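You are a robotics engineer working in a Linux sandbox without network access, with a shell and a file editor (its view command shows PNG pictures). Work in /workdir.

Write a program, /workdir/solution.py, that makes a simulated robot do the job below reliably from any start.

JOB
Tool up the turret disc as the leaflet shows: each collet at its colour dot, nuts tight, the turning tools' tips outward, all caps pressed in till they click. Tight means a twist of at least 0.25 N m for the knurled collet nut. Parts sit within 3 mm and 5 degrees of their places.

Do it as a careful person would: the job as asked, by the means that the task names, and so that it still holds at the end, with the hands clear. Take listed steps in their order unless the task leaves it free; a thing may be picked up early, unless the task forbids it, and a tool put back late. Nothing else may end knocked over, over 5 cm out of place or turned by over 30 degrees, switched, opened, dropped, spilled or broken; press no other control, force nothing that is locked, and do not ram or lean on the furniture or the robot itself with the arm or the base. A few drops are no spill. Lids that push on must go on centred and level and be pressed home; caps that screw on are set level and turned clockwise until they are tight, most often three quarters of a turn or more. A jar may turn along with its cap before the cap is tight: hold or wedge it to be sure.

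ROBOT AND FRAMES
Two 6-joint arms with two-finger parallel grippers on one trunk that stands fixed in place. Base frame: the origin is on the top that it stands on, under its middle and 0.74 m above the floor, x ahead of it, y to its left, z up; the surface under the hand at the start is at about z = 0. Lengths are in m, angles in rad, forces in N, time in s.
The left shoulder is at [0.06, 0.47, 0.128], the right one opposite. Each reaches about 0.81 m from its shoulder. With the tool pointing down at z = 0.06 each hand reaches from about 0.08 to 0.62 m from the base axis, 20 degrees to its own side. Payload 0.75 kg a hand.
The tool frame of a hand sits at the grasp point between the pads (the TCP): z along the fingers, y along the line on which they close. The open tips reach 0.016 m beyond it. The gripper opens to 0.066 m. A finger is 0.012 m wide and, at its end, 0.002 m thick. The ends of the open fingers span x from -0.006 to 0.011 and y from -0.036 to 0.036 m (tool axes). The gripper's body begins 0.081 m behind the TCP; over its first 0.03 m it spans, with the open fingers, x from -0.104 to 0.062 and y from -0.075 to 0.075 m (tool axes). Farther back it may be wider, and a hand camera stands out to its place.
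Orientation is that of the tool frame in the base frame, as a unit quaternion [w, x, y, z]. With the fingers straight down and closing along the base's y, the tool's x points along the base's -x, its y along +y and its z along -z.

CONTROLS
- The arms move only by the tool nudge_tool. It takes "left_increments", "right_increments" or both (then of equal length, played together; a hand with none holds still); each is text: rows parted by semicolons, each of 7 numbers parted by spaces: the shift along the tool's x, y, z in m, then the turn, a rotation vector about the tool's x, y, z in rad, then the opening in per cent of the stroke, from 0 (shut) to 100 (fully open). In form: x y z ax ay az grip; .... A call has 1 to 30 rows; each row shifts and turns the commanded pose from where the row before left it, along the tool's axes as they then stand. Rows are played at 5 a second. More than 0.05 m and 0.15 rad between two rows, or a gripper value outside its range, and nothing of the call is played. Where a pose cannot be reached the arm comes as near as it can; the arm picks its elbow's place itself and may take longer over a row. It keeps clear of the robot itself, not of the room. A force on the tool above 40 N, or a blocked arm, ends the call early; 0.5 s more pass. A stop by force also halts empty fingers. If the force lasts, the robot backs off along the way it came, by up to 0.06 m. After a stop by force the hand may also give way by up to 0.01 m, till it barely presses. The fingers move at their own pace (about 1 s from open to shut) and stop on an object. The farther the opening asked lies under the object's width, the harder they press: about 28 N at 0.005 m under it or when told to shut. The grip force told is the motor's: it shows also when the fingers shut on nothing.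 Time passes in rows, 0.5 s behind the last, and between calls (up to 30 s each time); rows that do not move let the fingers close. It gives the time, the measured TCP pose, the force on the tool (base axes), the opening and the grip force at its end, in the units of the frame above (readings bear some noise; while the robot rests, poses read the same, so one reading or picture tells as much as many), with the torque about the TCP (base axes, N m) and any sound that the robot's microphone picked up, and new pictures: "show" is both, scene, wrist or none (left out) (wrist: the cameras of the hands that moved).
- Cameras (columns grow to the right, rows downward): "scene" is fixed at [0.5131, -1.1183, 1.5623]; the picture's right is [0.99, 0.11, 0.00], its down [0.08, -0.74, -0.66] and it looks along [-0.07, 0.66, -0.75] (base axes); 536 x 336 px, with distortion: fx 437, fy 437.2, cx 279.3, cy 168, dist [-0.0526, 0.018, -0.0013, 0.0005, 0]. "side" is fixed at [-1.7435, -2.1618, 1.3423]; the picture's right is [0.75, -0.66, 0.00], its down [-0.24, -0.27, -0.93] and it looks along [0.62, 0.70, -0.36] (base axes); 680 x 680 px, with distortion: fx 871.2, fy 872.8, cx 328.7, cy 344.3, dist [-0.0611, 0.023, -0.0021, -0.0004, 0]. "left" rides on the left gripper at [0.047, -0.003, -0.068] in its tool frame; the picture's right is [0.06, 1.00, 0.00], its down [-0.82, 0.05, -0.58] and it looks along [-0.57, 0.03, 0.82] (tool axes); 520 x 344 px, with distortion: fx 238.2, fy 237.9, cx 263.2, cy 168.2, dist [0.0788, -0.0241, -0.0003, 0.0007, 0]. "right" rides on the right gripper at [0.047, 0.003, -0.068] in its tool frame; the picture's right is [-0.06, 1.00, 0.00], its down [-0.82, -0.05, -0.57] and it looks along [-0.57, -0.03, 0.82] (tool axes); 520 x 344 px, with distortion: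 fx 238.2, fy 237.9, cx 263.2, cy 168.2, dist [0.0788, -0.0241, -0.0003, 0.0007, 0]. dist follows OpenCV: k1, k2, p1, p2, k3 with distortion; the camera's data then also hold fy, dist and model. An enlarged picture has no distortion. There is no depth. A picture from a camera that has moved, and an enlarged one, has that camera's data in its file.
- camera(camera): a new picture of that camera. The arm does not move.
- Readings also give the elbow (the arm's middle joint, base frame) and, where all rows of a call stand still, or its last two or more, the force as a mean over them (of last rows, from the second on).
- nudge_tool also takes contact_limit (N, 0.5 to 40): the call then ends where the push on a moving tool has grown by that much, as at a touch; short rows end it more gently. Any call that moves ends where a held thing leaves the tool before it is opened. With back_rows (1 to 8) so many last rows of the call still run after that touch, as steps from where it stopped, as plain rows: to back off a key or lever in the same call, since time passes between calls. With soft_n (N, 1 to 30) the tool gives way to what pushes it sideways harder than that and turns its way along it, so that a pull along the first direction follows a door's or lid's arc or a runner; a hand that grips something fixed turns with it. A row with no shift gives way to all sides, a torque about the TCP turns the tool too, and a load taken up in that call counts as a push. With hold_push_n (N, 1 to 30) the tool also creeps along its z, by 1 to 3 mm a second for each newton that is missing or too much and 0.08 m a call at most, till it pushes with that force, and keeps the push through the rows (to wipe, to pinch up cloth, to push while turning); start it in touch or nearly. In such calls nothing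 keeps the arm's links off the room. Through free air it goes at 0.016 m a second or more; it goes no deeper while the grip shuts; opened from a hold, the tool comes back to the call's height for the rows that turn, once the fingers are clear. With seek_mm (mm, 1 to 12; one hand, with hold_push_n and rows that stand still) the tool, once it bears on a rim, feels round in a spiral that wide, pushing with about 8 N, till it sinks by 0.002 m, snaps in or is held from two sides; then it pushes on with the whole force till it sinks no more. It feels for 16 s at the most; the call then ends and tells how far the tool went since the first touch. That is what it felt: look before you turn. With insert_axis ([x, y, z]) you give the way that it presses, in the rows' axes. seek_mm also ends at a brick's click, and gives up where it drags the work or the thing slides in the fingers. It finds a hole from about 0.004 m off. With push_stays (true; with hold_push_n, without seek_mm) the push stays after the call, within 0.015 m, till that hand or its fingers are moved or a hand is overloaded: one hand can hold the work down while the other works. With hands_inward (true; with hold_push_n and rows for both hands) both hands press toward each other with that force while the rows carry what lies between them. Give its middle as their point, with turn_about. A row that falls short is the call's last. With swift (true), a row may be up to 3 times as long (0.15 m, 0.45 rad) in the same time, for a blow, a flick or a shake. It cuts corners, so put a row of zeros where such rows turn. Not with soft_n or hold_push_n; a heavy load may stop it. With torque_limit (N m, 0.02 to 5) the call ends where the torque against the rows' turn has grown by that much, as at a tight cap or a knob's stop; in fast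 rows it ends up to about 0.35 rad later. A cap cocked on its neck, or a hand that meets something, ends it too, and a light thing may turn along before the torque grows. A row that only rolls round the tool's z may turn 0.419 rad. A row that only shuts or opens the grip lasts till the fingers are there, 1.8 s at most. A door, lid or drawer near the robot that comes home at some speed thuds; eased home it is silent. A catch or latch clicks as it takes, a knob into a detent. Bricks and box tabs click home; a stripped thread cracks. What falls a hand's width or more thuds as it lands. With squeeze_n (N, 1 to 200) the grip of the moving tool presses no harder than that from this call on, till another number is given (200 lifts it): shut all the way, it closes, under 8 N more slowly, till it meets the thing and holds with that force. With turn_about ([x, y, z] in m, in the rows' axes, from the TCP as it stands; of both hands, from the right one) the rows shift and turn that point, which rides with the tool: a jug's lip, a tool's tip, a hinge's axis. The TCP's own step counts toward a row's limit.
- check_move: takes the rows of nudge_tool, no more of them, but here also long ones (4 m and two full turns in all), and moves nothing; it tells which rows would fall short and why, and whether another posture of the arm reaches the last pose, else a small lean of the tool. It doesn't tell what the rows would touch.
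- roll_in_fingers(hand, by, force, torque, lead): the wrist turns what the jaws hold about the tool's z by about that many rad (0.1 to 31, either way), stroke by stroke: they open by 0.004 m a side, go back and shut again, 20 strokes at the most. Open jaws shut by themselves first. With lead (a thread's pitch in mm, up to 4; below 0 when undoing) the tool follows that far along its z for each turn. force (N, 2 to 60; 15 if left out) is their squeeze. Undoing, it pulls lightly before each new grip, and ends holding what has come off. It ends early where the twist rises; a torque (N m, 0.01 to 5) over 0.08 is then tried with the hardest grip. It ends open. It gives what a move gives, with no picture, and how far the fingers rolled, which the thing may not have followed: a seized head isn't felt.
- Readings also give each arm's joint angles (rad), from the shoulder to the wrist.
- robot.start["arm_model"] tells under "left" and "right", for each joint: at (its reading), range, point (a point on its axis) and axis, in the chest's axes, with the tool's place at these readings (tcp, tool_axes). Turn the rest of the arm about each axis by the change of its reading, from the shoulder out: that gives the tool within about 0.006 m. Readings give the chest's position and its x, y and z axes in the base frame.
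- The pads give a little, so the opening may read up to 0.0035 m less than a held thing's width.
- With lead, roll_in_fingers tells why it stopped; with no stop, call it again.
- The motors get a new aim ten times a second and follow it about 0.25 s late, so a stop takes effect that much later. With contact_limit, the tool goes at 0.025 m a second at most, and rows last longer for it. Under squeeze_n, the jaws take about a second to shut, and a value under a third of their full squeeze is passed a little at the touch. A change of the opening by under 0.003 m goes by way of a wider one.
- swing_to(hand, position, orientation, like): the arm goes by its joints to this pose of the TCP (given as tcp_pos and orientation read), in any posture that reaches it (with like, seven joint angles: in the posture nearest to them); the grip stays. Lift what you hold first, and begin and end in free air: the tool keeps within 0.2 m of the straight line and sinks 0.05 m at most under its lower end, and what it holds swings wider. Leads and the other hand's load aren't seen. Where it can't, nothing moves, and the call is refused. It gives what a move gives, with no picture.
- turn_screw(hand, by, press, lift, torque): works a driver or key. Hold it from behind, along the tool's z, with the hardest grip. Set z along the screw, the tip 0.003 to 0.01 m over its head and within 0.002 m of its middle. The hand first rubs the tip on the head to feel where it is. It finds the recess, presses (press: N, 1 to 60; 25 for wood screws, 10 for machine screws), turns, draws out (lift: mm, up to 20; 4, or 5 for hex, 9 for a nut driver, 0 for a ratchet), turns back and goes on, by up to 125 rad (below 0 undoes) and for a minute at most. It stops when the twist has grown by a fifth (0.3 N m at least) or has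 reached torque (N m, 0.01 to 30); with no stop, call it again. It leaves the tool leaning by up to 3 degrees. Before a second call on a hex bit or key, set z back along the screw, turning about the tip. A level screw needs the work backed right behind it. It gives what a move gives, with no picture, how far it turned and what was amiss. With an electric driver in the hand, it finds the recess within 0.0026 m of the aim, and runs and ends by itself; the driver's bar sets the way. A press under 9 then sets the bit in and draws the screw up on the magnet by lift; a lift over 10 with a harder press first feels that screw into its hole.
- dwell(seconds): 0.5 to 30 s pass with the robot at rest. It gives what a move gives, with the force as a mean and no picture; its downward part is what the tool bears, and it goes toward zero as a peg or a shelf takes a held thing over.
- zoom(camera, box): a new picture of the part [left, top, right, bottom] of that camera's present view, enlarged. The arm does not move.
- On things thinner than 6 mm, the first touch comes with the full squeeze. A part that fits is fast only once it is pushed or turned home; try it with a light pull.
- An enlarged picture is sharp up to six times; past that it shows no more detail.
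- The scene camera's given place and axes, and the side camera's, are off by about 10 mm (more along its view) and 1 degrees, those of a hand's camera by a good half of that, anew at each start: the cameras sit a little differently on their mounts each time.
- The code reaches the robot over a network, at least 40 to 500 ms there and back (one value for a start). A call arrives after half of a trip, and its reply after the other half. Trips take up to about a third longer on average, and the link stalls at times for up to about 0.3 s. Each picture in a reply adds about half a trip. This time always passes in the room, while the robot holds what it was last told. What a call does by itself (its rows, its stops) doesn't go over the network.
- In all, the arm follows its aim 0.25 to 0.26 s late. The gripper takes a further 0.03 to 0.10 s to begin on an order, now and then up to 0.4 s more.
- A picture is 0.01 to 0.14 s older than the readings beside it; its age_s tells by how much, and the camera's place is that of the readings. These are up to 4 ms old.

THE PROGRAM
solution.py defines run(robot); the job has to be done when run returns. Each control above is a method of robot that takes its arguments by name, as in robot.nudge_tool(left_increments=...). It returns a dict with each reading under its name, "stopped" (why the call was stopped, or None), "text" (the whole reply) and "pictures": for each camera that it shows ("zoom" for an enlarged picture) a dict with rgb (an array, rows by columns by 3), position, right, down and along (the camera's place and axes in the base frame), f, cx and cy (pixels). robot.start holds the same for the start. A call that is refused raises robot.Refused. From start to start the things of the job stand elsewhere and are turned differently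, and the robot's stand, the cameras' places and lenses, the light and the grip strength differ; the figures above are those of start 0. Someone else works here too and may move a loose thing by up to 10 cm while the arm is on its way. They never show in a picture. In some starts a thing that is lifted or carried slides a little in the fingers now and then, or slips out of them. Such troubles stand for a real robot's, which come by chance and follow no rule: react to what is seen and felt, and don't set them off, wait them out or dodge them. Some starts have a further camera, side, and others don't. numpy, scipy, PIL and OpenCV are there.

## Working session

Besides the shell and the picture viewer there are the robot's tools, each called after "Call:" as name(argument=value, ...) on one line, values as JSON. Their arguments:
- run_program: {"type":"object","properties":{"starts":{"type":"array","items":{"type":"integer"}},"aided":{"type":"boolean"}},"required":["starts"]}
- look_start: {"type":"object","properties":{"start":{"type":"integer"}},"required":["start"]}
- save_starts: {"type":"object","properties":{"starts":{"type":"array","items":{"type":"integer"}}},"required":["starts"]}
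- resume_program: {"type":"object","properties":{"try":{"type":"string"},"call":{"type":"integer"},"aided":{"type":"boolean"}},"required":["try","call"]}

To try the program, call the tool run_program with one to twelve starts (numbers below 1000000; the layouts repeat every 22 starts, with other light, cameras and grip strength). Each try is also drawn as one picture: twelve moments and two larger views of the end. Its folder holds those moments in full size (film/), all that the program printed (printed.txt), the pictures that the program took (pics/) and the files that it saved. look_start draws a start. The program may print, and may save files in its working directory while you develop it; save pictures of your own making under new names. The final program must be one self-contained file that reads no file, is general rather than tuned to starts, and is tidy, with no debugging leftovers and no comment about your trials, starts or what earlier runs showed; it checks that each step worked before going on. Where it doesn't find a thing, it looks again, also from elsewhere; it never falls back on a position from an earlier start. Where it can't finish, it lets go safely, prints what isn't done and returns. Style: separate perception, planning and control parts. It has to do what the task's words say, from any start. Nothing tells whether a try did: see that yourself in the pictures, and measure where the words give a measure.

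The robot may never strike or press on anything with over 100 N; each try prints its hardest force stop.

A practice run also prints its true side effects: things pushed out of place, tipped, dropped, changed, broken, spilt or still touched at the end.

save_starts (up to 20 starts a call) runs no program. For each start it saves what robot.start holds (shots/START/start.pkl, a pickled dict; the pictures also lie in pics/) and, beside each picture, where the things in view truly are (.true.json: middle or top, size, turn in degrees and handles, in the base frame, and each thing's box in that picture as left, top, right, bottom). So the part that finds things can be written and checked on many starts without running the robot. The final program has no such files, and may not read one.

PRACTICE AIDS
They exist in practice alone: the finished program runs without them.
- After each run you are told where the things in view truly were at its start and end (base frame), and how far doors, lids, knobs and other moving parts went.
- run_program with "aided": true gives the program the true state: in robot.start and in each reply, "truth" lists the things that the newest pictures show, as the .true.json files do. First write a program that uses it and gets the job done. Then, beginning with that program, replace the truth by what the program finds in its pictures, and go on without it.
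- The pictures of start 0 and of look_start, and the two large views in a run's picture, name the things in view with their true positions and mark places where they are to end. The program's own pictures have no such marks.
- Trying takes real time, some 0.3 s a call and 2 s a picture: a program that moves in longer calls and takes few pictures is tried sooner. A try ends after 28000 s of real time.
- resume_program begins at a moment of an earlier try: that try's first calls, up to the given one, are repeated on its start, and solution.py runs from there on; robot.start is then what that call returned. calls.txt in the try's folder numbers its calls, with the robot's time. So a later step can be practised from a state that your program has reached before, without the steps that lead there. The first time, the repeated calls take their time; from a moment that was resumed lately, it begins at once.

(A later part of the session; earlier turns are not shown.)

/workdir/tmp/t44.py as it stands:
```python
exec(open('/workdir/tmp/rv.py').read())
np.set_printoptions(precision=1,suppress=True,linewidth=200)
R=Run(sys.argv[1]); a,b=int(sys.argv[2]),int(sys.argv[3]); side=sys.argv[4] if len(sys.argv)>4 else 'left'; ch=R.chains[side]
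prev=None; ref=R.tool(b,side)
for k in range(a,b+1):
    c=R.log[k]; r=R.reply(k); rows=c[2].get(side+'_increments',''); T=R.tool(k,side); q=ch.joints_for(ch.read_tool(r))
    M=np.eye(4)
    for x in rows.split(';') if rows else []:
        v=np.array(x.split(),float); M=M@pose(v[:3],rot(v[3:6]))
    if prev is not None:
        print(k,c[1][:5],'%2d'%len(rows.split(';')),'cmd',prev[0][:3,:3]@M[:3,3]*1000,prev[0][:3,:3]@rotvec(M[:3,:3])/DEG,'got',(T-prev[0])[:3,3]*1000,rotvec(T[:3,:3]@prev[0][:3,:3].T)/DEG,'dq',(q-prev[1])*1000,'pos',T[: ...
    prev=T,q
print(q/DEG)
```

View /workdir/tmp/v.png

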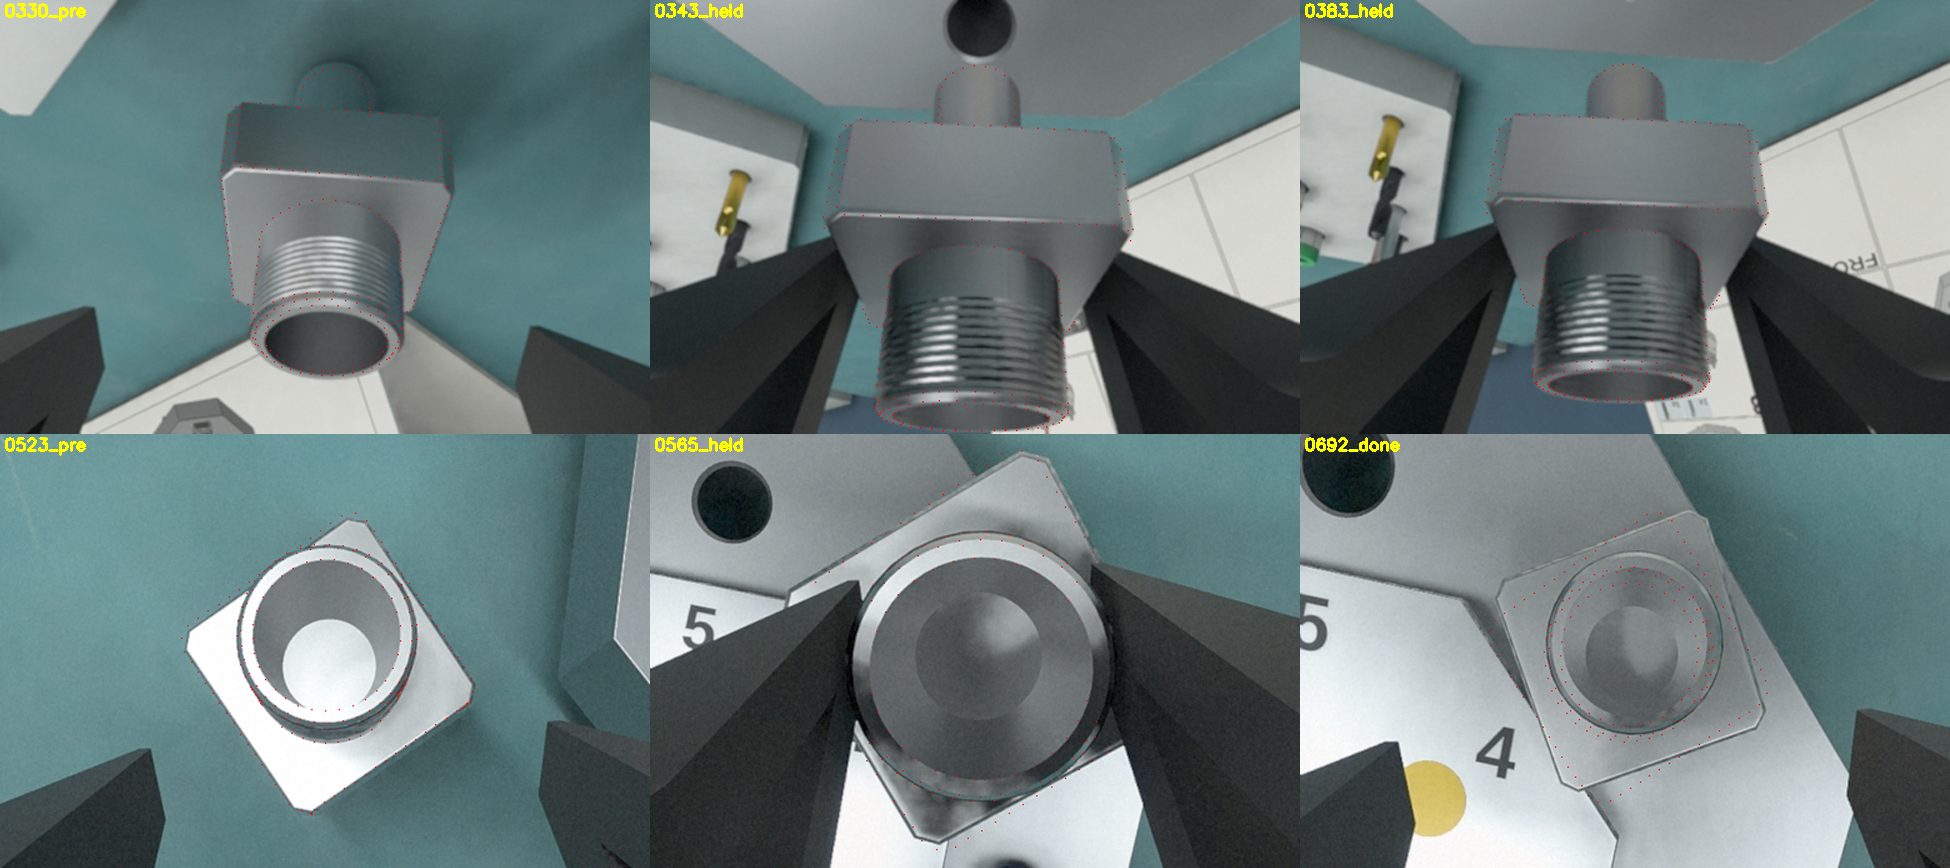

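```bash
cd /workdir && python tmp/t44.py 040_start159 452 456 left | cut -c1-200; python tmp/t44.py 040_start159 474 478 left | cut -c1-200;  python tmp/t44.py 040_start159 528 562 right | cut -c1-200; grep -n -B6 -A8 "TROUBLE the left arm" runs/040_start160/dev.txt | cut -c1-170
```

```text
453 zoom  1 cmd [0. 0. 0.] [0. 0. 0.] got [0. 0. 0.] [0. 0. 0.] dq [0. 0. 0. 0. 0. 0.] pos [429.5 -11.7 147.8] F [ 15.7 -20.5 -11.8] 
454 nudge  2 cmd [-22.1  27.1  22.7] [-0.1 -0.1  0.1] got [-1.4  3.9 -4.9] [0.9 0.6 0.1] dq [ 1.8 -1.8 14.9  0.3  6.1 -0.2] pos [428.1  -7.9 142.8] F [-9.  12.4 -7.3] stopped in row 2 (left hand): the
455 nudge  1 cmd [ 0.2  0.4 12. ] [0. 0. 0.] got [-0.3  0.3  8.1] [0.2 0.2 0.1] dq [ -0.1   2.6 -32.7  -0.9  34.7   0.4] pos [427.9  -7.6 150.9] F [-9.3 12.3 -8. ] 
456 nudge  1 cmd [ 0.5  0.  12. ] [0. 0. 0.] got [ 0.1 -0.  13.3] [ 0.1 -0.2 -0.1] dq [ -0.8   2.7 -48.8   1.7  44.9   4. ] pos [428.   -7.6 164.2] F [-9.  13.1 -8.6] 
[-53.7  37.9  48.5   5.4  72.9  -6.8]
475 zoom  1 cmd [0. 0. 0.] [0. 0. 0.] got [0. 0. 0.] [0. 0. 0.] dq [0. 0. 0. 0. 0. 0.] pos [430.2 -10.4 157. ] F [-7.  10.6 -7.3] 
476 nudge  2 cmd [-24.6  31.7  36.8] [-0.7 -0.5 -0. ] got [-11.   15.9 -23.9] [ 3.1  2.2 -0. ] dq [  0.2 -31.6 119.1   2.4 -20.9  -1.9] pos [419.1   5.4 133.2] F [-7.3 10.4 -3.1] stopped in row 2 (lef
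477 nudge  1 cmd [ 0.2  0.4 12. ] [0. 0. 0.] got [-0.2  0.7  7.1] [0.5 0.3 0.1] dq [  0.1   4.  -32.7  -0.2  38.7   3. ] pos [419.    6.2 140.3] F [-9.4 12.6 -7.9] 
478 nudge  1 cmd [ 0.4 -0.5 12. ] [0. 0. 0.] got [ 0.8 -1.1 12.3] [ 0. -0. -0.] dq [  0.1   5.7 -51.   -1.7  45.    5.4] pos [419.8   5.1 152.6] F [-9.4 13.8 -8.5] 
[-53.9  35.9  53.8   6.2  72.3  -6.8]
529 nudge  1 cmd [ 1.8  1.1 -2.7] [0. 0. 0.] got [ 2.3  1.7 -3.2] [-0.1 -0.1  0. ] dq [ -3.5  11.7 -10.2   0.5  -1.2  -4.3] pos [190.  131.8  69.4] F [ -1.9 -12.1   0.5] 
530 nudge  1 cmd [0. 0. 0.] [0. 0. 0.] got [0.2 1.5 1. ] [0.3 0.2 0.1] dq [-1.3  1.7 -5.5  5.5 -1.9 -4.4] pos [190.1 133.3  70.4] F [ -1.6 -11.9   0.1] 
531 nudge  1 cmd [-0.3 -0.1 14. ] [0. 0. 0.] got [-0.4 -3.3 -0. ] [-1.3  0.2 -0.1] dq [ -0.2   0.7  -8.8   9.1  30.3 -11.8] pos [189.8 130.   70.3] F [-0.9 -9.9 -6.1] 
532 nudge  1 cmd [ 0.1  3.5 13.9] [0. 0. 0.] got [ 0.8  3.  13.9] [-0.2  0.1 -0.1] dq [ -0.5   0.4 -49.6  12.6  50.5 -17.6] pos [190.6 133.1  84.2] F [ -1.9 -12.4  -6.9] 
533 nudge  1 cmd [-0.7  0.5 14. ] [0. 0. 0.] got [-0.2 -1.1  5.4] [-0.8  0.1  0.1] dq [ -0.1  -1.1 -20.5   8.3  33.1 -14. ] pos [190.4 132.   89.7] F [-0.9 -4.8 -8.5] 
534 nudge  1 cmd [-0.5  1.8 13.9] [0. 0. 0.] got [ 0.3  1.1 11.4] [-0.2  0.1 -0.1] dq [ -0.1  -1.7 -36.7   7.9  40.3 -11.5] pos [190.7 133.1 101.1] F [-0.2 -3.2 -9.3] 
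535 nudge  1 cmd [-0.7  0.5  9.8] [0. 0. 0.] got [0.2 0.5 7.2] [-0.2  0.  -0.2] dq [  0.5   0.9 -27.1   3.1  30.4  -4.4] pos [190.9 133.6 108.3] F [-0.4 -2.5 -9.3] 
536 nudge  1 cmd [-0.8 -0.2  2.6] [0. 0. 0.] got [ 0.1 -0.1  2.2] [-0.  0. -0.] dq [-0.2 -1.7 -4.4  1.1  5.9 -2. ] pos [191.  133.5 110.5] F [ 0.  -2.6 -9.9] 
537 nudge 13 cmd [ 245.3 -160.4   75.7] [  0.2  -1.4 -39.9] got [  6.3 -13.6  14.7] [-4.   1.3 -1.7] dq [-15.   -1.3 -67.7  25.5 140.6 -25.9] pos [197.3 119.9 125.2] F [-0.7  4.8 -0.8] stopped in row 
538 nudge 30 cmd [ 156.5 -468.   186.6] [  31.5   28.1 -159.1] got [ -4.6 -20.2  -8.8] [-5.5  1.6 -1.7] dq [ 1.4 -4.5 15.1 12.2 92.5  9.8] pos [192.7  99.8 116.3] F [ -2.8 -14.2  -6.4] stopped in row 
539 nudge 30 cmd [ 154.5 -449.6  196.7] [  28.2   19.3 -160.4] got [ -2.7 -17.4   5.9] [-4.3  1.3 -1.7] dq [ -1.   -9.9 -15.2  10.4 107.    4.9] pos [189.9  82.3 122.3] F [ -2.8 -14.9  -7.6] stopped i
540 nudge 30 cmd [ 151.9 -434.4  191.1] [  25.6   12.1 -160.7] got [ 164.4 -437.7  169.9] [  21.9   13.4 -161.1] dq [-1024.3  -811.5   566.3   189.9   380.2  1788.9] pos [ 354.3 -355.4  292.1] F [9.4 
541 nudge 13 cmd [ -87.4 -113.6   11.1] [  3.3   3.5 -66.9] got [ -90.5 -115.6    6.4] [  3.5   4.4 -66.9] dq [-428.2 -314.9  254.3   65.4  124.5  754.4] pos [ 263.8 -471.   298.5] F [ 8.1  0.3 -0.6] 
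542 nudge  1 cmd [0. 0. 0.] [0. 0. 0.] got [-0.9 -0.2 -0.5] [0.1 0.2 0. ] dq [-2.9 -0.7  2.3  1.9  2.6 -2.4] pos [ 262.9 -471.2  298. ] F [ 4.7  0.  -2.4] 
543 camer  1 cmd [0. 0. 0.] [0. 0. 0.] got [0. 0. 0.] [0. 0. 0.] dq [0. 0. 0. 0. 0. 0.] pos [ 262.9 -471.2  298. ] F [ 4.7  0.  -2.4] 
544 nudge  1 cmd [0. 0. 0.] [0. 0. 0.] got [-0.4 -0.  -0.1] [ 0.  0. -0.] dq [-0.1 -1.3  1.3  0.   0.  -0.1] pos [ 262.5 -471.2  297.9] F [ 4.5 -0.4 -3.5] 
545 camer  1 cmd [0. 0. 0.] [0. 0. 0.] got [0. 0. 0.] [0. 0. 0.] dq [0. 0. 0. 0. 0. 0.] pos [ 262.5 -471.2  297.9] F [ 4.5 -0.4 -3.5] 
546 nudge  1 cmd [0. 0. 0.] [0. 0. 0.] got [-0.3 -0.2 -0.3] [0. 0. 0.] dq [-1.  -1.2  1.9 -0.  -0.6 -1.1] pos [ 262.2 -471.4  297.6] F [ 4.7 -1.2 -2.4] 
547 camer  1 cmd [0. 0. 0.] [0. 0. 0.] got [0. 0. 0.] [0. 0. 0.] dq [0. 0. 0. 0. 0. 0.] pos [ 262.2 -471.4  297.6] F [ 4.7 -1.2 -2.4] 
548 nudge  1 cmd [0. 0. 0.] [0. 0. 0.] got [-0.2  0.  -0.1] [ 0.1  0.  -0.1] dq [-2.  -0.7  0.9  2.1 -0.1  0.5] pos [ 262.  -471.4  297.5] F [ 2.7 -0.3 -3.4] 
549 camer  1 cmd [0. 0. 0.] [0. 0. 0.] got [0. 0. 0.] [0. 0. 0.] dq [0. 0. 0. 0. 0. 0.] pos [ 262.  -471.4  297.5] F [ 2.7 -0.3 -3.4] 
550 nudge  1 cmd [0. 0. 0.] [0. 0. 0.] got [-0.2  0.2  0.3] [-0. -0. -0.] dq [ 0.9 -0.4 -0.7  0.   1.1  1. ] pos [ 261.8 -471.2  297.8] F [ 2.5 -0.7 -3.5] 
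551 nudge  1 cmd [0. 0. 0.] [0. 0. 0.] got [-0.1 -0.   0. ] [ 0.  0. -0.] dq [-0.  -0.3  0.2  0.   0.1 -0. ] pos [ 261.7 -471.2  297.8] F [ 2.6 -0.2 -3.7] 
552 camer  1 cmd [0. 0. 0.] [0. 0. 0.] got [0. 0. 0.] [0. 0. 0.] dq [0. 0. 0. 0. 0. 0.] pos [ 261.7 -471.2  297.8] F [ 2.6 -0.2 -3.7] 
553 nudge  1 cmd [0. 0. 0.] [0. 0. 0.] got [-0.1 -0.   0.1] [-0.   0.  -0.1] dq [-0.  -0.3 -0.1  0.   0.4  2. ] pos [ 261.6 -471.2  297.9] F [ 2.1 -0.2 -4.3] 
554 camer  1 cmd [0. 0. 0.] [0. 0. 0.] got [0. 0. 0.] [0. 0. 0.] dq [0. 0. 0. 0. 0. 0.] pos [ 261.6 -471.2  297.9] F [ 2.1 -0.2 -4.3] 
555 nudge  1 cmd [0. 0. 0.] [0. 0. 0.] got [-0.7  0.2  0.2] [-0. -0. -0.] dq [ 0.8 -2.1  0.8  0.   1.2  0.9] pos [ 260.9 -471.   298.1] F [ 1.  -0.9 -4.8] 
556 zoom  1 cmd [0. 0. 0.] [0. 0. 0.] got [0. 0. 0.] [0. 0. 0.] dq [0. 0. 0. 0. 0. 0.] pos [ 260.9 -471.   298.1] F [ 1.  -0.9 -4.8] 
557 zoom  1 cmd [0. 0. 0.] [0. 0. 0.] got [0. 0. 0.] [0. 0. 0.] dq [0. 0. 0. 0. 0. 0.] pos [ 260.9 -471.   298.1] F [ 1.  -0.9 -4.8] 
558 nudge  1 cmd [0. 0. 0.] [0. 0. 0.] got [-0.1 -0.   0.1] [ 0.  -0.1 -0. ] dq [-0.1 -1.5  0.7  0.1 -1.2 -0.1] pos [ 260.8 -471.   298.2] F [ 1.  -0.2 -5.3] 
559 nudge  1 cmd [0. 0. 0.] [0. 0. 0.] got [0. 0. 0.] [0. 0. 0.] dq [0. 0. 0. 0. 0. 0.] pos [ 260.8 -471.   298.2] F [ 1.6 -0.2 -5.1] 
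560 zoom  1 cmd [0. 0. 0.] [0. 0. 0.] got [0. 0. 0.] [0. 0. 0.] dq [0. 0. 0. 0. 0. 0.] pos [ 260.8 -471.   298.2] F [ 1.6 -0.2 -5.1] 
561 zoom  1 cmd [0. 0. 0.] [0. 0. 0.] got [0. 0. 0.] [0. 0. 0.] dq [0. 0. 0. 0. 0. 0.] pos [ 260.8 -471.   298.2] F [ 1.6 -0.2 -5.1] 
562 nudge  1 cmd [0. 0. 0.] [0. 0. 0.] got [-0.1 -0.   0.1] [ 0.  0. -0.] dq [-0.  -0.2 -0.2  0.   0.4  0. ] pos [ 260.7 -471.   298.3] F [ 0.7 -0.5 -4.2] 
[ -2.9 -27.5 102.8   4.1 105.   -2.8]
79-[481] == the collet holder at station 7 t=741 real 615
80-[481] pick collet holder [538.   7.  36.] up 1.0 l p39 h65 w32 c1.6 o48
81-[484]  pre 0.61 [-1.5 -1.3 -0.6]
82-[491]  grabbed gap 30.2 [ 1.  -0.3  0.4  0.1  0.1  0.1]
83-[498] insert the collet holder at station 7 l p40 h66 w32 c1.0 o48
84-[499]      stopped in row 4 (left hand): the force on the tool passed its limit a
85:[499] TROUBLE the left arm was stopped on its way: stopped in row 4 (left hand): the force on the tool passed its limit at 40 N (the readings are from after the stop);
86-[504]      stopped in row 4 (left hand): the force on the tool passed its limit a
87:[504] TROUBLE the left arm was stopped on its way: stopped in row 4 (left hand): the force on the tool passed its limit at 40 N (the readings are from after the stop);
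88-[526] insert the collet holder at station 7 l p40 h66 w32 c1.1 o48
89-[529]  held 0.64 [-0.5  0.   1.5] [-0.3 -0.2  0.1]
90-[531]  seat disc 0.65/115 [-0.1 -0.8 -0.4]
91-[545]  lower True (0.3, 0) -0.3,-1.3,52 -0.1,-0.1,51 1.1,1.9,51 0.8,1.6,45 0.5,-0.0,39 0.7,0.2,37 0.3,0.3,34 0.4,1.0,32 0.4,0.7,31 -0.2,0.2,25 -0.1,0.2,17 -0.1,0.3,9 0
92-[551]  done 0.53 [-0.3  0.1 -1. ] tilt 0.5
93-[551] == the turning holder at station 5 t=852 real 709
94-[551] pick turning holder [247.7 440.2  38.6] up 1.0 l p39 h57 w32 c0.3 o48
95-[553]  pre 0.67 [ 1.  -0.1 -1. ]
```

```bash
cd /workdir && cat src/p_arm.py
```

```text
# =============================================================================
# Control: one arm
# =============================================================================

class Trouble(Exception):
    """A step did not go as it should; spot is where things may no longer be as they were seen."""

    def __init__(self, message, spot=None):
        super().__init__(message)
        self.spot = spot


class GiveUp(Exception):
    """The job cannot be finished."""


def rows_through(poses):
    """Steps along the tool's own axes that lead through the poses, none of them too long for a row."""
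    steps = []
    for a, b in zip(poses, poses[1:]):
        whole = untwist(inverse(a) @ b)
        count = math.ceil(max(np.linalg.norm(whole[:3]) / 0.048, np.linalg.norm(whole[3:]) / 0.145, 1))
        steps += [untwist(inverse(blend(a, b, k / count)) @ blend(a, b, (k + 1) / count)) for k in range(count)]
    return steps


class Link:
    """The robot, and its latest reply."""

    def __init__(self, robot):
        self.robot = robot
        self.reply = robot.start
        self.snaps = 0

    def call(self, control, **arguments):
        try:
            reply = getattr(self.robot, control)(**arguments)
        except self.robot.Refused as refusal:
            raise Trouble(f"{control} was refused: {refusal}") from refusal
        if "out of reach" in reply["text"] and not reply["stopped"]:
            reply = {**reply, "stopped": "a pose was out of reach"}
        self.reply = {**self.reply, **reply}
        self.snaps += "snap" in str(reply.get("heard"))
        return reply


class Arm:
    STROKE = 66.0
    TOUCH = 4.5   # a force that tells a touch from the joints' friction

    def __init__(self, link, side):
        self.link, self.side = link, side
        self.chain = Chain(link.reply, side)
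        self.command = self.joints   # the joint angles that the motors aim at, less the arm's sag
        self.opening = self.STROKE
        self.lens = HandView(link.reply["pictures"][side], self.chain, link.reply)
        self.held = None    # the thing in the fingers
        self.grasp = None   # how it was meant to be held
        self.grip = None    # its pose in the tool's frame
        self.sure = False   # whether that pose was plainly seen

    @property
    def reading(self):
        return self.chain.read_tool(self.link.reply)

    @property
    def joints(self):
        return self.chain.joints_for(self.reading)

    @property
    def tool(self):
        """Where the tool truly is."""
        return self.chain.true_tool(self.reading)

    @property
    def idle_command(self):
        """The command, as far as the joints' play accounts for it."""
        play = self.chain.play(self.joints)
        return self.joints + np.clip(self.command - self.joints, -play, play)

    @property
    def push(self):
        """How much farther than that the command lies beyond the tool."""
        return (self.chain.links(self.command)[2] - self.chain.links(self.idle_command)[2])[:3, 3]

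    @property
    def gap(self):
        return self.link.reply[self.side + "_finger_gap"] / MM

    @property
    def force(self):
        return np.array(self.link.reply[self.side + "_wrist_force"])

    @property
    def torque(self):
        return np.array(self.link.reply[self.side + "_wrist_torque"])

    def moving_bodies(self):
        hand = (hand_shape(round(self.gap)), np.eye(4))
        return [hand, (self.held.shape, self.grip)] if self.held else [hand]

    def send(self, steps, **options):
        """Play steps of the tool, each along its own axes; returns the last reply."""
        opening = min(100.0, 100 * self.opening / self.STROKE)
        rows = [" ".join(f"{value:.6f}" for value in (*step, opening)) for step in steps]
        for first in range(0, len(rows), 30):
            last = first + 30 >= len(rows)
            arguments = {**options, "show": options.get("show", "none") if last else "none"}
            reply = self.link.call("nudge_tool", **{self.side + "_increments": ";".join(rows[first:first + 30])}, **arguments)
            if reply["stopped"]:
                self.command = self.joints
                break
        if self.held:
            self.held.frame = self.tool @ self.grip
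            if self.gap < self.grasp.width - 6 or "left the tool" in (reply["stopped"] or ""):
                thing, self.held = self.held, None
                thing.frame = shift(z=-thing.frame[2, 3]) @ thing.frame
                raise Trouble(f"the {thing.kind.name} slipped from the {self.side} hand", thing.middle)
        return reply

    def rest(self, rows=1, **options):
        return self.send([np.zeros(6)] * rows, **options)

    def set_opening(self, opening, **options):
        self.opening = opening
        return self.rest(**options)

    def move(self, waypoints, straight=False, speed=0.2, near=False, **options):
        """Go through true tool poses, by straight lines or by the joints, allowing for the joints' play.

        What the arm falls short by is put down to its sag, unless it is near things that it may touch.
        """
        chain = self.chain
        before, lead, steps = self.joints, self.idle_command - self.joints, []
        for waypoint in waypoints:
            goal = chain.allowed(chain.joints_for(chain.reading_for(waypoint)))
            swing, play = np.abs(goal - before), chain.play(goal)
            way = np.sign(goal - before) * (swing > 0.12 * play)
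            lead = np.where(way != 0, way * np.clip(np.maximum(way * lead, 0.4 * swing), 0.3 * play, play), lead)
            steps += self.steps_between(self.command, before + lead, goal + lead, straight, speed)
            if waypoint is not waypoints[-1]:
                steps.append(np.zeros(6))
            before, self.command = goal, goal + lead
        reply = self.send(steps, **options)
        if not near and not reply["stopped"]:
            self.command = np.where(swing > 0.05, self.joints + lead, self.idle_command)
        return reply

    def steps_between(self, command, a, b, straight, speed):
        """Rows that take the command, which is now near the joint angles a, from there to b."""
        start, end = self.chain.links(a)[2], self.chain.links(b)[2]
        turning = max(0.55 * np.abs(b - a).max(), np.linalg.norm(rotvec(start[:3, :3].T @ end[:3, :3])))
        caution = 1 + ramp(self.chain.stretch(np.array([start, end])).max(), 0.93, 0.96)
        count = max(1, math.ceil(caution * max(turning / 0.089, np.linalg.norm((end - start)[:3, 3]) / speed * 5)))
        times = np.linspace(0, 1, count + 1)[1:]
        shares = times - 0.6 * np.sin(2 * math.pi * times) / (2 * math.pi)
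        poses = [blend(start, end, share) if straight else self.chain.links(a + (b - a) * share)[2] for share in shares]
        return rows_through([self.chain.links(command)[2]] + poses)

    def steer(self, motion):
        """Move the command by a motion given in the base frame; returns whether nothing stopped the arm."""
        command = self.chain.links(self.command)[2]
        self.command = self.chain.joints_for(motion @ command)
        return not self.send(rows_through([command, motion @ command]))["stopped"]

    def nudge(self, offset):
        return self.steer(shift(*offset))

    def held_back(self, way, give):
        """Whether something keeps the tool from following its command along a way, by more than give."""
        return self.push @ way > give + (0 if self.force @ way < -self.TOUCH else 0.01)

    def relax(self):
        """Take off whatever push the arm exerts."""
        if np.linalg.norm(self.push) > 1.5 * MM:
            self.nudge(-self.push)

    def glide(self, target, way, point=(0, 0, 0), step=0.012, give=5 * MM, guided=False):
        """Go along a line till a point that rides with the tool is level with its place in the target pose.

        Each step also mends the point's error across the line, unless the tool is left to whatever guides it.
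        Returns False, with the push taken off, where something holds the tool back by more than give.
        """
        error = apply(target, point) - apply(self.tool, point)
        for _ in range(math.ceil(error @ way / step) + 8):
            short = error @ way
            if short < 0.5 * MM:
                break
            free = self.nudge((error - way * short) * (not guided) + way * min(step, short + 0.5 * MM))
            error = apply(target, point) - apply(self.tool, point)
            if not free or self.held_back(way, give):
                self.relax()
                break
        return error @ way < 2.5 * MM

    def view(self):
        reply = self.link.call("camera", camera=self.side)
        return HandView(reply["pictures"][self.side], self.chain, self.link.reply)

    def zoom(self, points, most=6.0):
        """An enlarged view that holds the points."""
        pixels = self.lens.project(apply(inverse(self.tool @ self.chain.true_mount()), points))
        reply = self.link.call("zoom", camera=self.side, box=self.lens.box_round(pixels, most))
        return HandView(reply["pictures"]["zoom"], self.chain, self.link.reply)


class Crew:
    """Both arms, moving among the things of the world and keeping out of each other's way."""

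    def __init__(self, robot):
        self.link = Link(robot)
        self.arms = [Arm(self.link, side) for side in ("left", "right")]
        self.world = World([arm.chain for arm in self.arms])
        self.lowest = VANTAGE_HEIGHT - 0.035   # travel stays this high till the table's things are known

    def other(self, arm):
        return self.arms[1 - self.arms.index(arm)]

    def arm_for(self, hold):
        return next(arm for arm in self.arms if arm.chain is hold.chain)

    def path(self, arm, goal):
        other = self.other(arm)
        bodies = self.world.bodies(arm.held) + [(hand_shape(round(other.gap)), other.tool)]
        return plan_path(arm.chain, Obstacles(bodies), arm.moving_bodies(), arm.tool, goal, self.lowest)

    def travel(self, arm, goal):
        """Move an arm to a pose, round the things and the other hand."""
        path = self.path(arm, goal)
        if path is None:
            raise Trouble(f"the {arm.side} arm has no clear way")
        reply = arm.move(path)
        if reply["stopped"]:
            raise Trouble(f"the {arm.side} arm was stopped on its way: {reply['stopped']}", arm.tool[:3, 3])

    def park(self, arm):
        if np.linalg.norm(arm.tool[:3, 3] - vantage(arm.chain, 0.2)[:3, 3]) > 0.03:
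            self.travel(arm, vantage(arm.chain, 0.2))

    def go(self, arm, goal):
        """Move an arm to a pose, with the other one out of the way."""
        other = self.other(arm)
        if (other.tool[1, 3] - goal[1, 3]) * np.sign(other.chain.shoulder[1]) < 0.4 or abs(other.tool[1, 3]) < 0.3:
            if self.path(other, vantage(other.chain, 0.2)) is None:
                self.park(arm)
            self.park(other)
        self.travel(arm, goal)
```

```bash
cd /workdir && cat tmp/rv.py && cat src/j_tracking.py
```

```text
exec(open('/workdir/tmp/dev.py').read())
KINDS={k.name:k for k in [DISC,PLATE,RACK,LEAFLET,MAST,ARM_BASE,*PARTS]}
class Run:
    def __init__(s,name):
        s.dir='/workdir/runs/'+name; s.D=D=pickle.load(open(s.dir+'/log.pkl','rb'))
        files=sorted((f for f in glob.glob(s.dir+'/pics/*.png') if int(os.path.basename(f).split('_')[0])>0),key=lambda f:int(os.path.basename(f).split('_')[0]))
        calls=[c for c in D['log'] if c[4]]; files=files[len(files)-len(calls):] if len(files)>len(calls) and D['log'][0][0]>1 else files
        s.files={c[0]:f for c,f in zip(calls,files)}; s.log={c[0]:c for c in D['log']}
        s.chains={k:Chain(D['start'],k) for k in('left','right')}
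        if D['states']:
            for c,d in zip(s.chains.values(),list(D['states'].values())[-1]['arms']): c.errors=d['errors']; c.camera_gains=d['gains']; c.calibrated=True
    def reply(s,n):
        r=dict(s.D['start'])
        for k in range(n-6,n+1):
            if k in s.log: r.update(s.log[k][3])
        return r
    def side(s,n): return s.log[n][2]['camera']
    def view(s,n):
        c=s.log[n]; p=dict(list(c[4].values())[0],rgb=cv2.imread(s.files[n])[:,:,::-1].copy())
        return HandView(p,s.chains[s.side(n)],s.reply(n))
    def tool(s,n,side=None):
        c=s.chains[side or s.side(n)]; r=c.read_tool(s.reply(n)); return c.true_tool(r)
    def state(s,n): return s.D['states'][max(k for k in s.D['states'] if k<=n)]
    def world(s,n):
        S=s.state(n); W=World(s.chains.values()); W.things=[Thing(KINDS[k],d['frame']) for k,d in S['things']]; W.on_table=S['on_table']
        for t,(k,d) in zip(W.things,S['things']): vars(t).update(d)
        return W
    def notes(s,tag): return sorted(int(os.path.basename(f)[1:5]) for f in glob.glob(s.dir+'/n*_%s.png'%tag))
    def held(s,n):
        S=s.state(n); a=S['arms'][s.side(n)=='right']
        return (KINDS[S['things'][a['held']][0]],a['grip'],a['grasp']) if a['held'] is not None else (None,None,None)
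def big(view,items,scale=2,crop=None):
    im=(np.clip((view.rgb[:,:,::-1]/255.)**0.6,0,1)*255).astype(np.uint8)
    im=cv2.resize(im,None,fx=scale,fy=scale,interpolation=cv2.INTER_CUBIC)
    for k,(shape,F) in enumerate(items):
        for u,v in (outline_in(view,shape,inverse(view.frame)@F)[1]+.5)*scale-.5: cv2.circle(im,(int(round(u)),int(round(v))),1,[(0,0,255),(0,255,255),(255,0,255)][k%3],-1)
    return im
# =============================================================================
# Perception: keeping track of a part in close views
# =============================================================================

def sight_resting(world, view, thing):
    """The (score, pose) of a thing that should still be about where it was, though it may have tipped over."""
    spread = [4 * MM, 4 * MM, 0.4 * MM, 0.5 * DEG, 0.5 * DEG, 5 * DEG]
    search = Search(world, [view], thing)
    guesses = [thing.frame, search.slide(thing.shape, thing.frame, [view], 8 * MM)[1]]
    score, frame = search.judge(thing.kind, guesses, [view], (4, 3, 2, 1, 0.7), spread, known=True)
    if score < 0.55 and not world.rack_round(frame):
        tipped = search.identify(thing.kind, thing.middle * (1, 1, 0) + UP * world.ground(thing.middle))
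        if tipped[0] > max(1.2 * score, Search.LIKELY):
            return tipped
    return score, frame


def between_fingers(grip, grasp):
    """The part's pose in the tool as shut fingers allow it: it can only slide and pivot between them."""
    return twist(untwist(grip @ grasp.frame) * (1, 0, 1, 0, 1, 0)) @ inverse(grasp.frame)


def slide_range(shape):
    """How far a part may slide along its axis and still be in the fingers."""
    return max(14 * MM, 0.42 * shape.bounds[1, 2])


def sight_held(views, shape, grip):
    """The score of a held part, and its pose in the tool, allowing that it has slid or pivoted between the fingers."""
    views = [view.on_hand() for view in views]
    axis, angles = unit(grip[:3, 2] * (1, 0, 1)), np.arange(-48, 49, 3) * DEG
    along, across = (np.arange(-count, count + 1) * MM for count in (round(slide_range(shape) / MM), 12))
    moves = lattice(across, across[11:14], along) @ np.array([np.cross(Y_AXIS, axis), Y_AXIS, axis])
    slips = lattice(angles * 0.03, across, 2.5 * across[11:14], along)
    frames = [PAD @ turn(Y_AXIS, angle) @ inverse(PAD) @ grip for angle in angles]
    scores, away = 0.0, np.linalg.norm(slips, axis=1)
    for view in views:
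        maps = view.wide_edge_maps(max(1.0, view.focal[0] / 240))
        scores += np.concatenate([found / (total + 10) for found, total in
                                  (outline_scores(view, maps, shape, frame, moves) for frame in frames)])
    straight = np.abs(slips[:, :2]).max(axis=1) < 2.5 * MM
    likeliest = (peaks(scores * (away < 4.5 * MM), slips, 4, 2 * MM) + peaks(scores * (1 - 5 * away), slips, 8, 2 * MM)
                 + peaks(scores * straight, slips, 6, 5 * MM))
    fits = [fit_pose(shape, start, views, np.array([1.4, 1, 0.7, 0.5, 0.5]) * MM,
                     [1.5 * MM, 0.5 * MM, 1.5 * MM, 0.7 * DEG, 2 * DEG, 0.7 * DEG])
            for start in [grip] + [shift(*moves[i % len(moves)]) @ frames[i // len(moves)] for i in set(likeliest)]]
    best = max(fits, key=lambda fit: fit.seen * (fit.support - 0.33) + 15 * len(views) * vivid_agreement(views, shape, fit.frame)
               - (8 * len(views) + 0.05 * fit.seen) * math.tanh(shape.moved(grip, fit.frame) / (8 * MM)))
    return best.support * best.seen / (best.seen + 10 * len(views)), best.frame


def sight_seated(world, views, thing, guesses, floor):
    """The (score, pose) of a part that is on its seat's axis, near one of these poses and most likely the first."""
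    search, spread = Search(world, views, thing, floor=floor), [0.6 * MM, 0.6 * MM, 1.5 * MM, DEG, DEG, 2 * DEG]
    results = [search.judge(thing.kind, [guess], views, (2.5, 2, 1.4, 1, 0.7), spread, known=True) for guess in guesses]
    return max(results, key=lambda result: result[0] * (1.1 if result is results[0] else 1))


def sight_fixed(world, view, thing, frame, reach):
    """Fit a thing on the disc, or the disc itself, for the small error of the arm's present posture."""
    fits = [fit_pose(thing.shape, start, [view], np.array([3, 2, 1.5, 1, 0.7]) * MM,
                     [1.5 * MM, 1.5 * MM, MM, 0.25 * DEG, 0.25 * DEG, 0.3 * DEG], others=world.bodies(thing))
            for start in (frame, Search.slide(thing.shape, frame, [view], reach)[1])]
    return fits[1] if fits[1].support > 1.1 * fits[0].support else fits[0]


def sight_offered(view, thing, hand, tool):
    """Fit a part that the other hand holds out."""
    return fit_pose(thing.shape, thing.frame, [view], np.array([5, 4, 3, 2, 1.4, 1, 0.7]) * MM,
                    [2 * MM] * 3 + [1 * DEG] * 3, others=[(hand, tool)])
```

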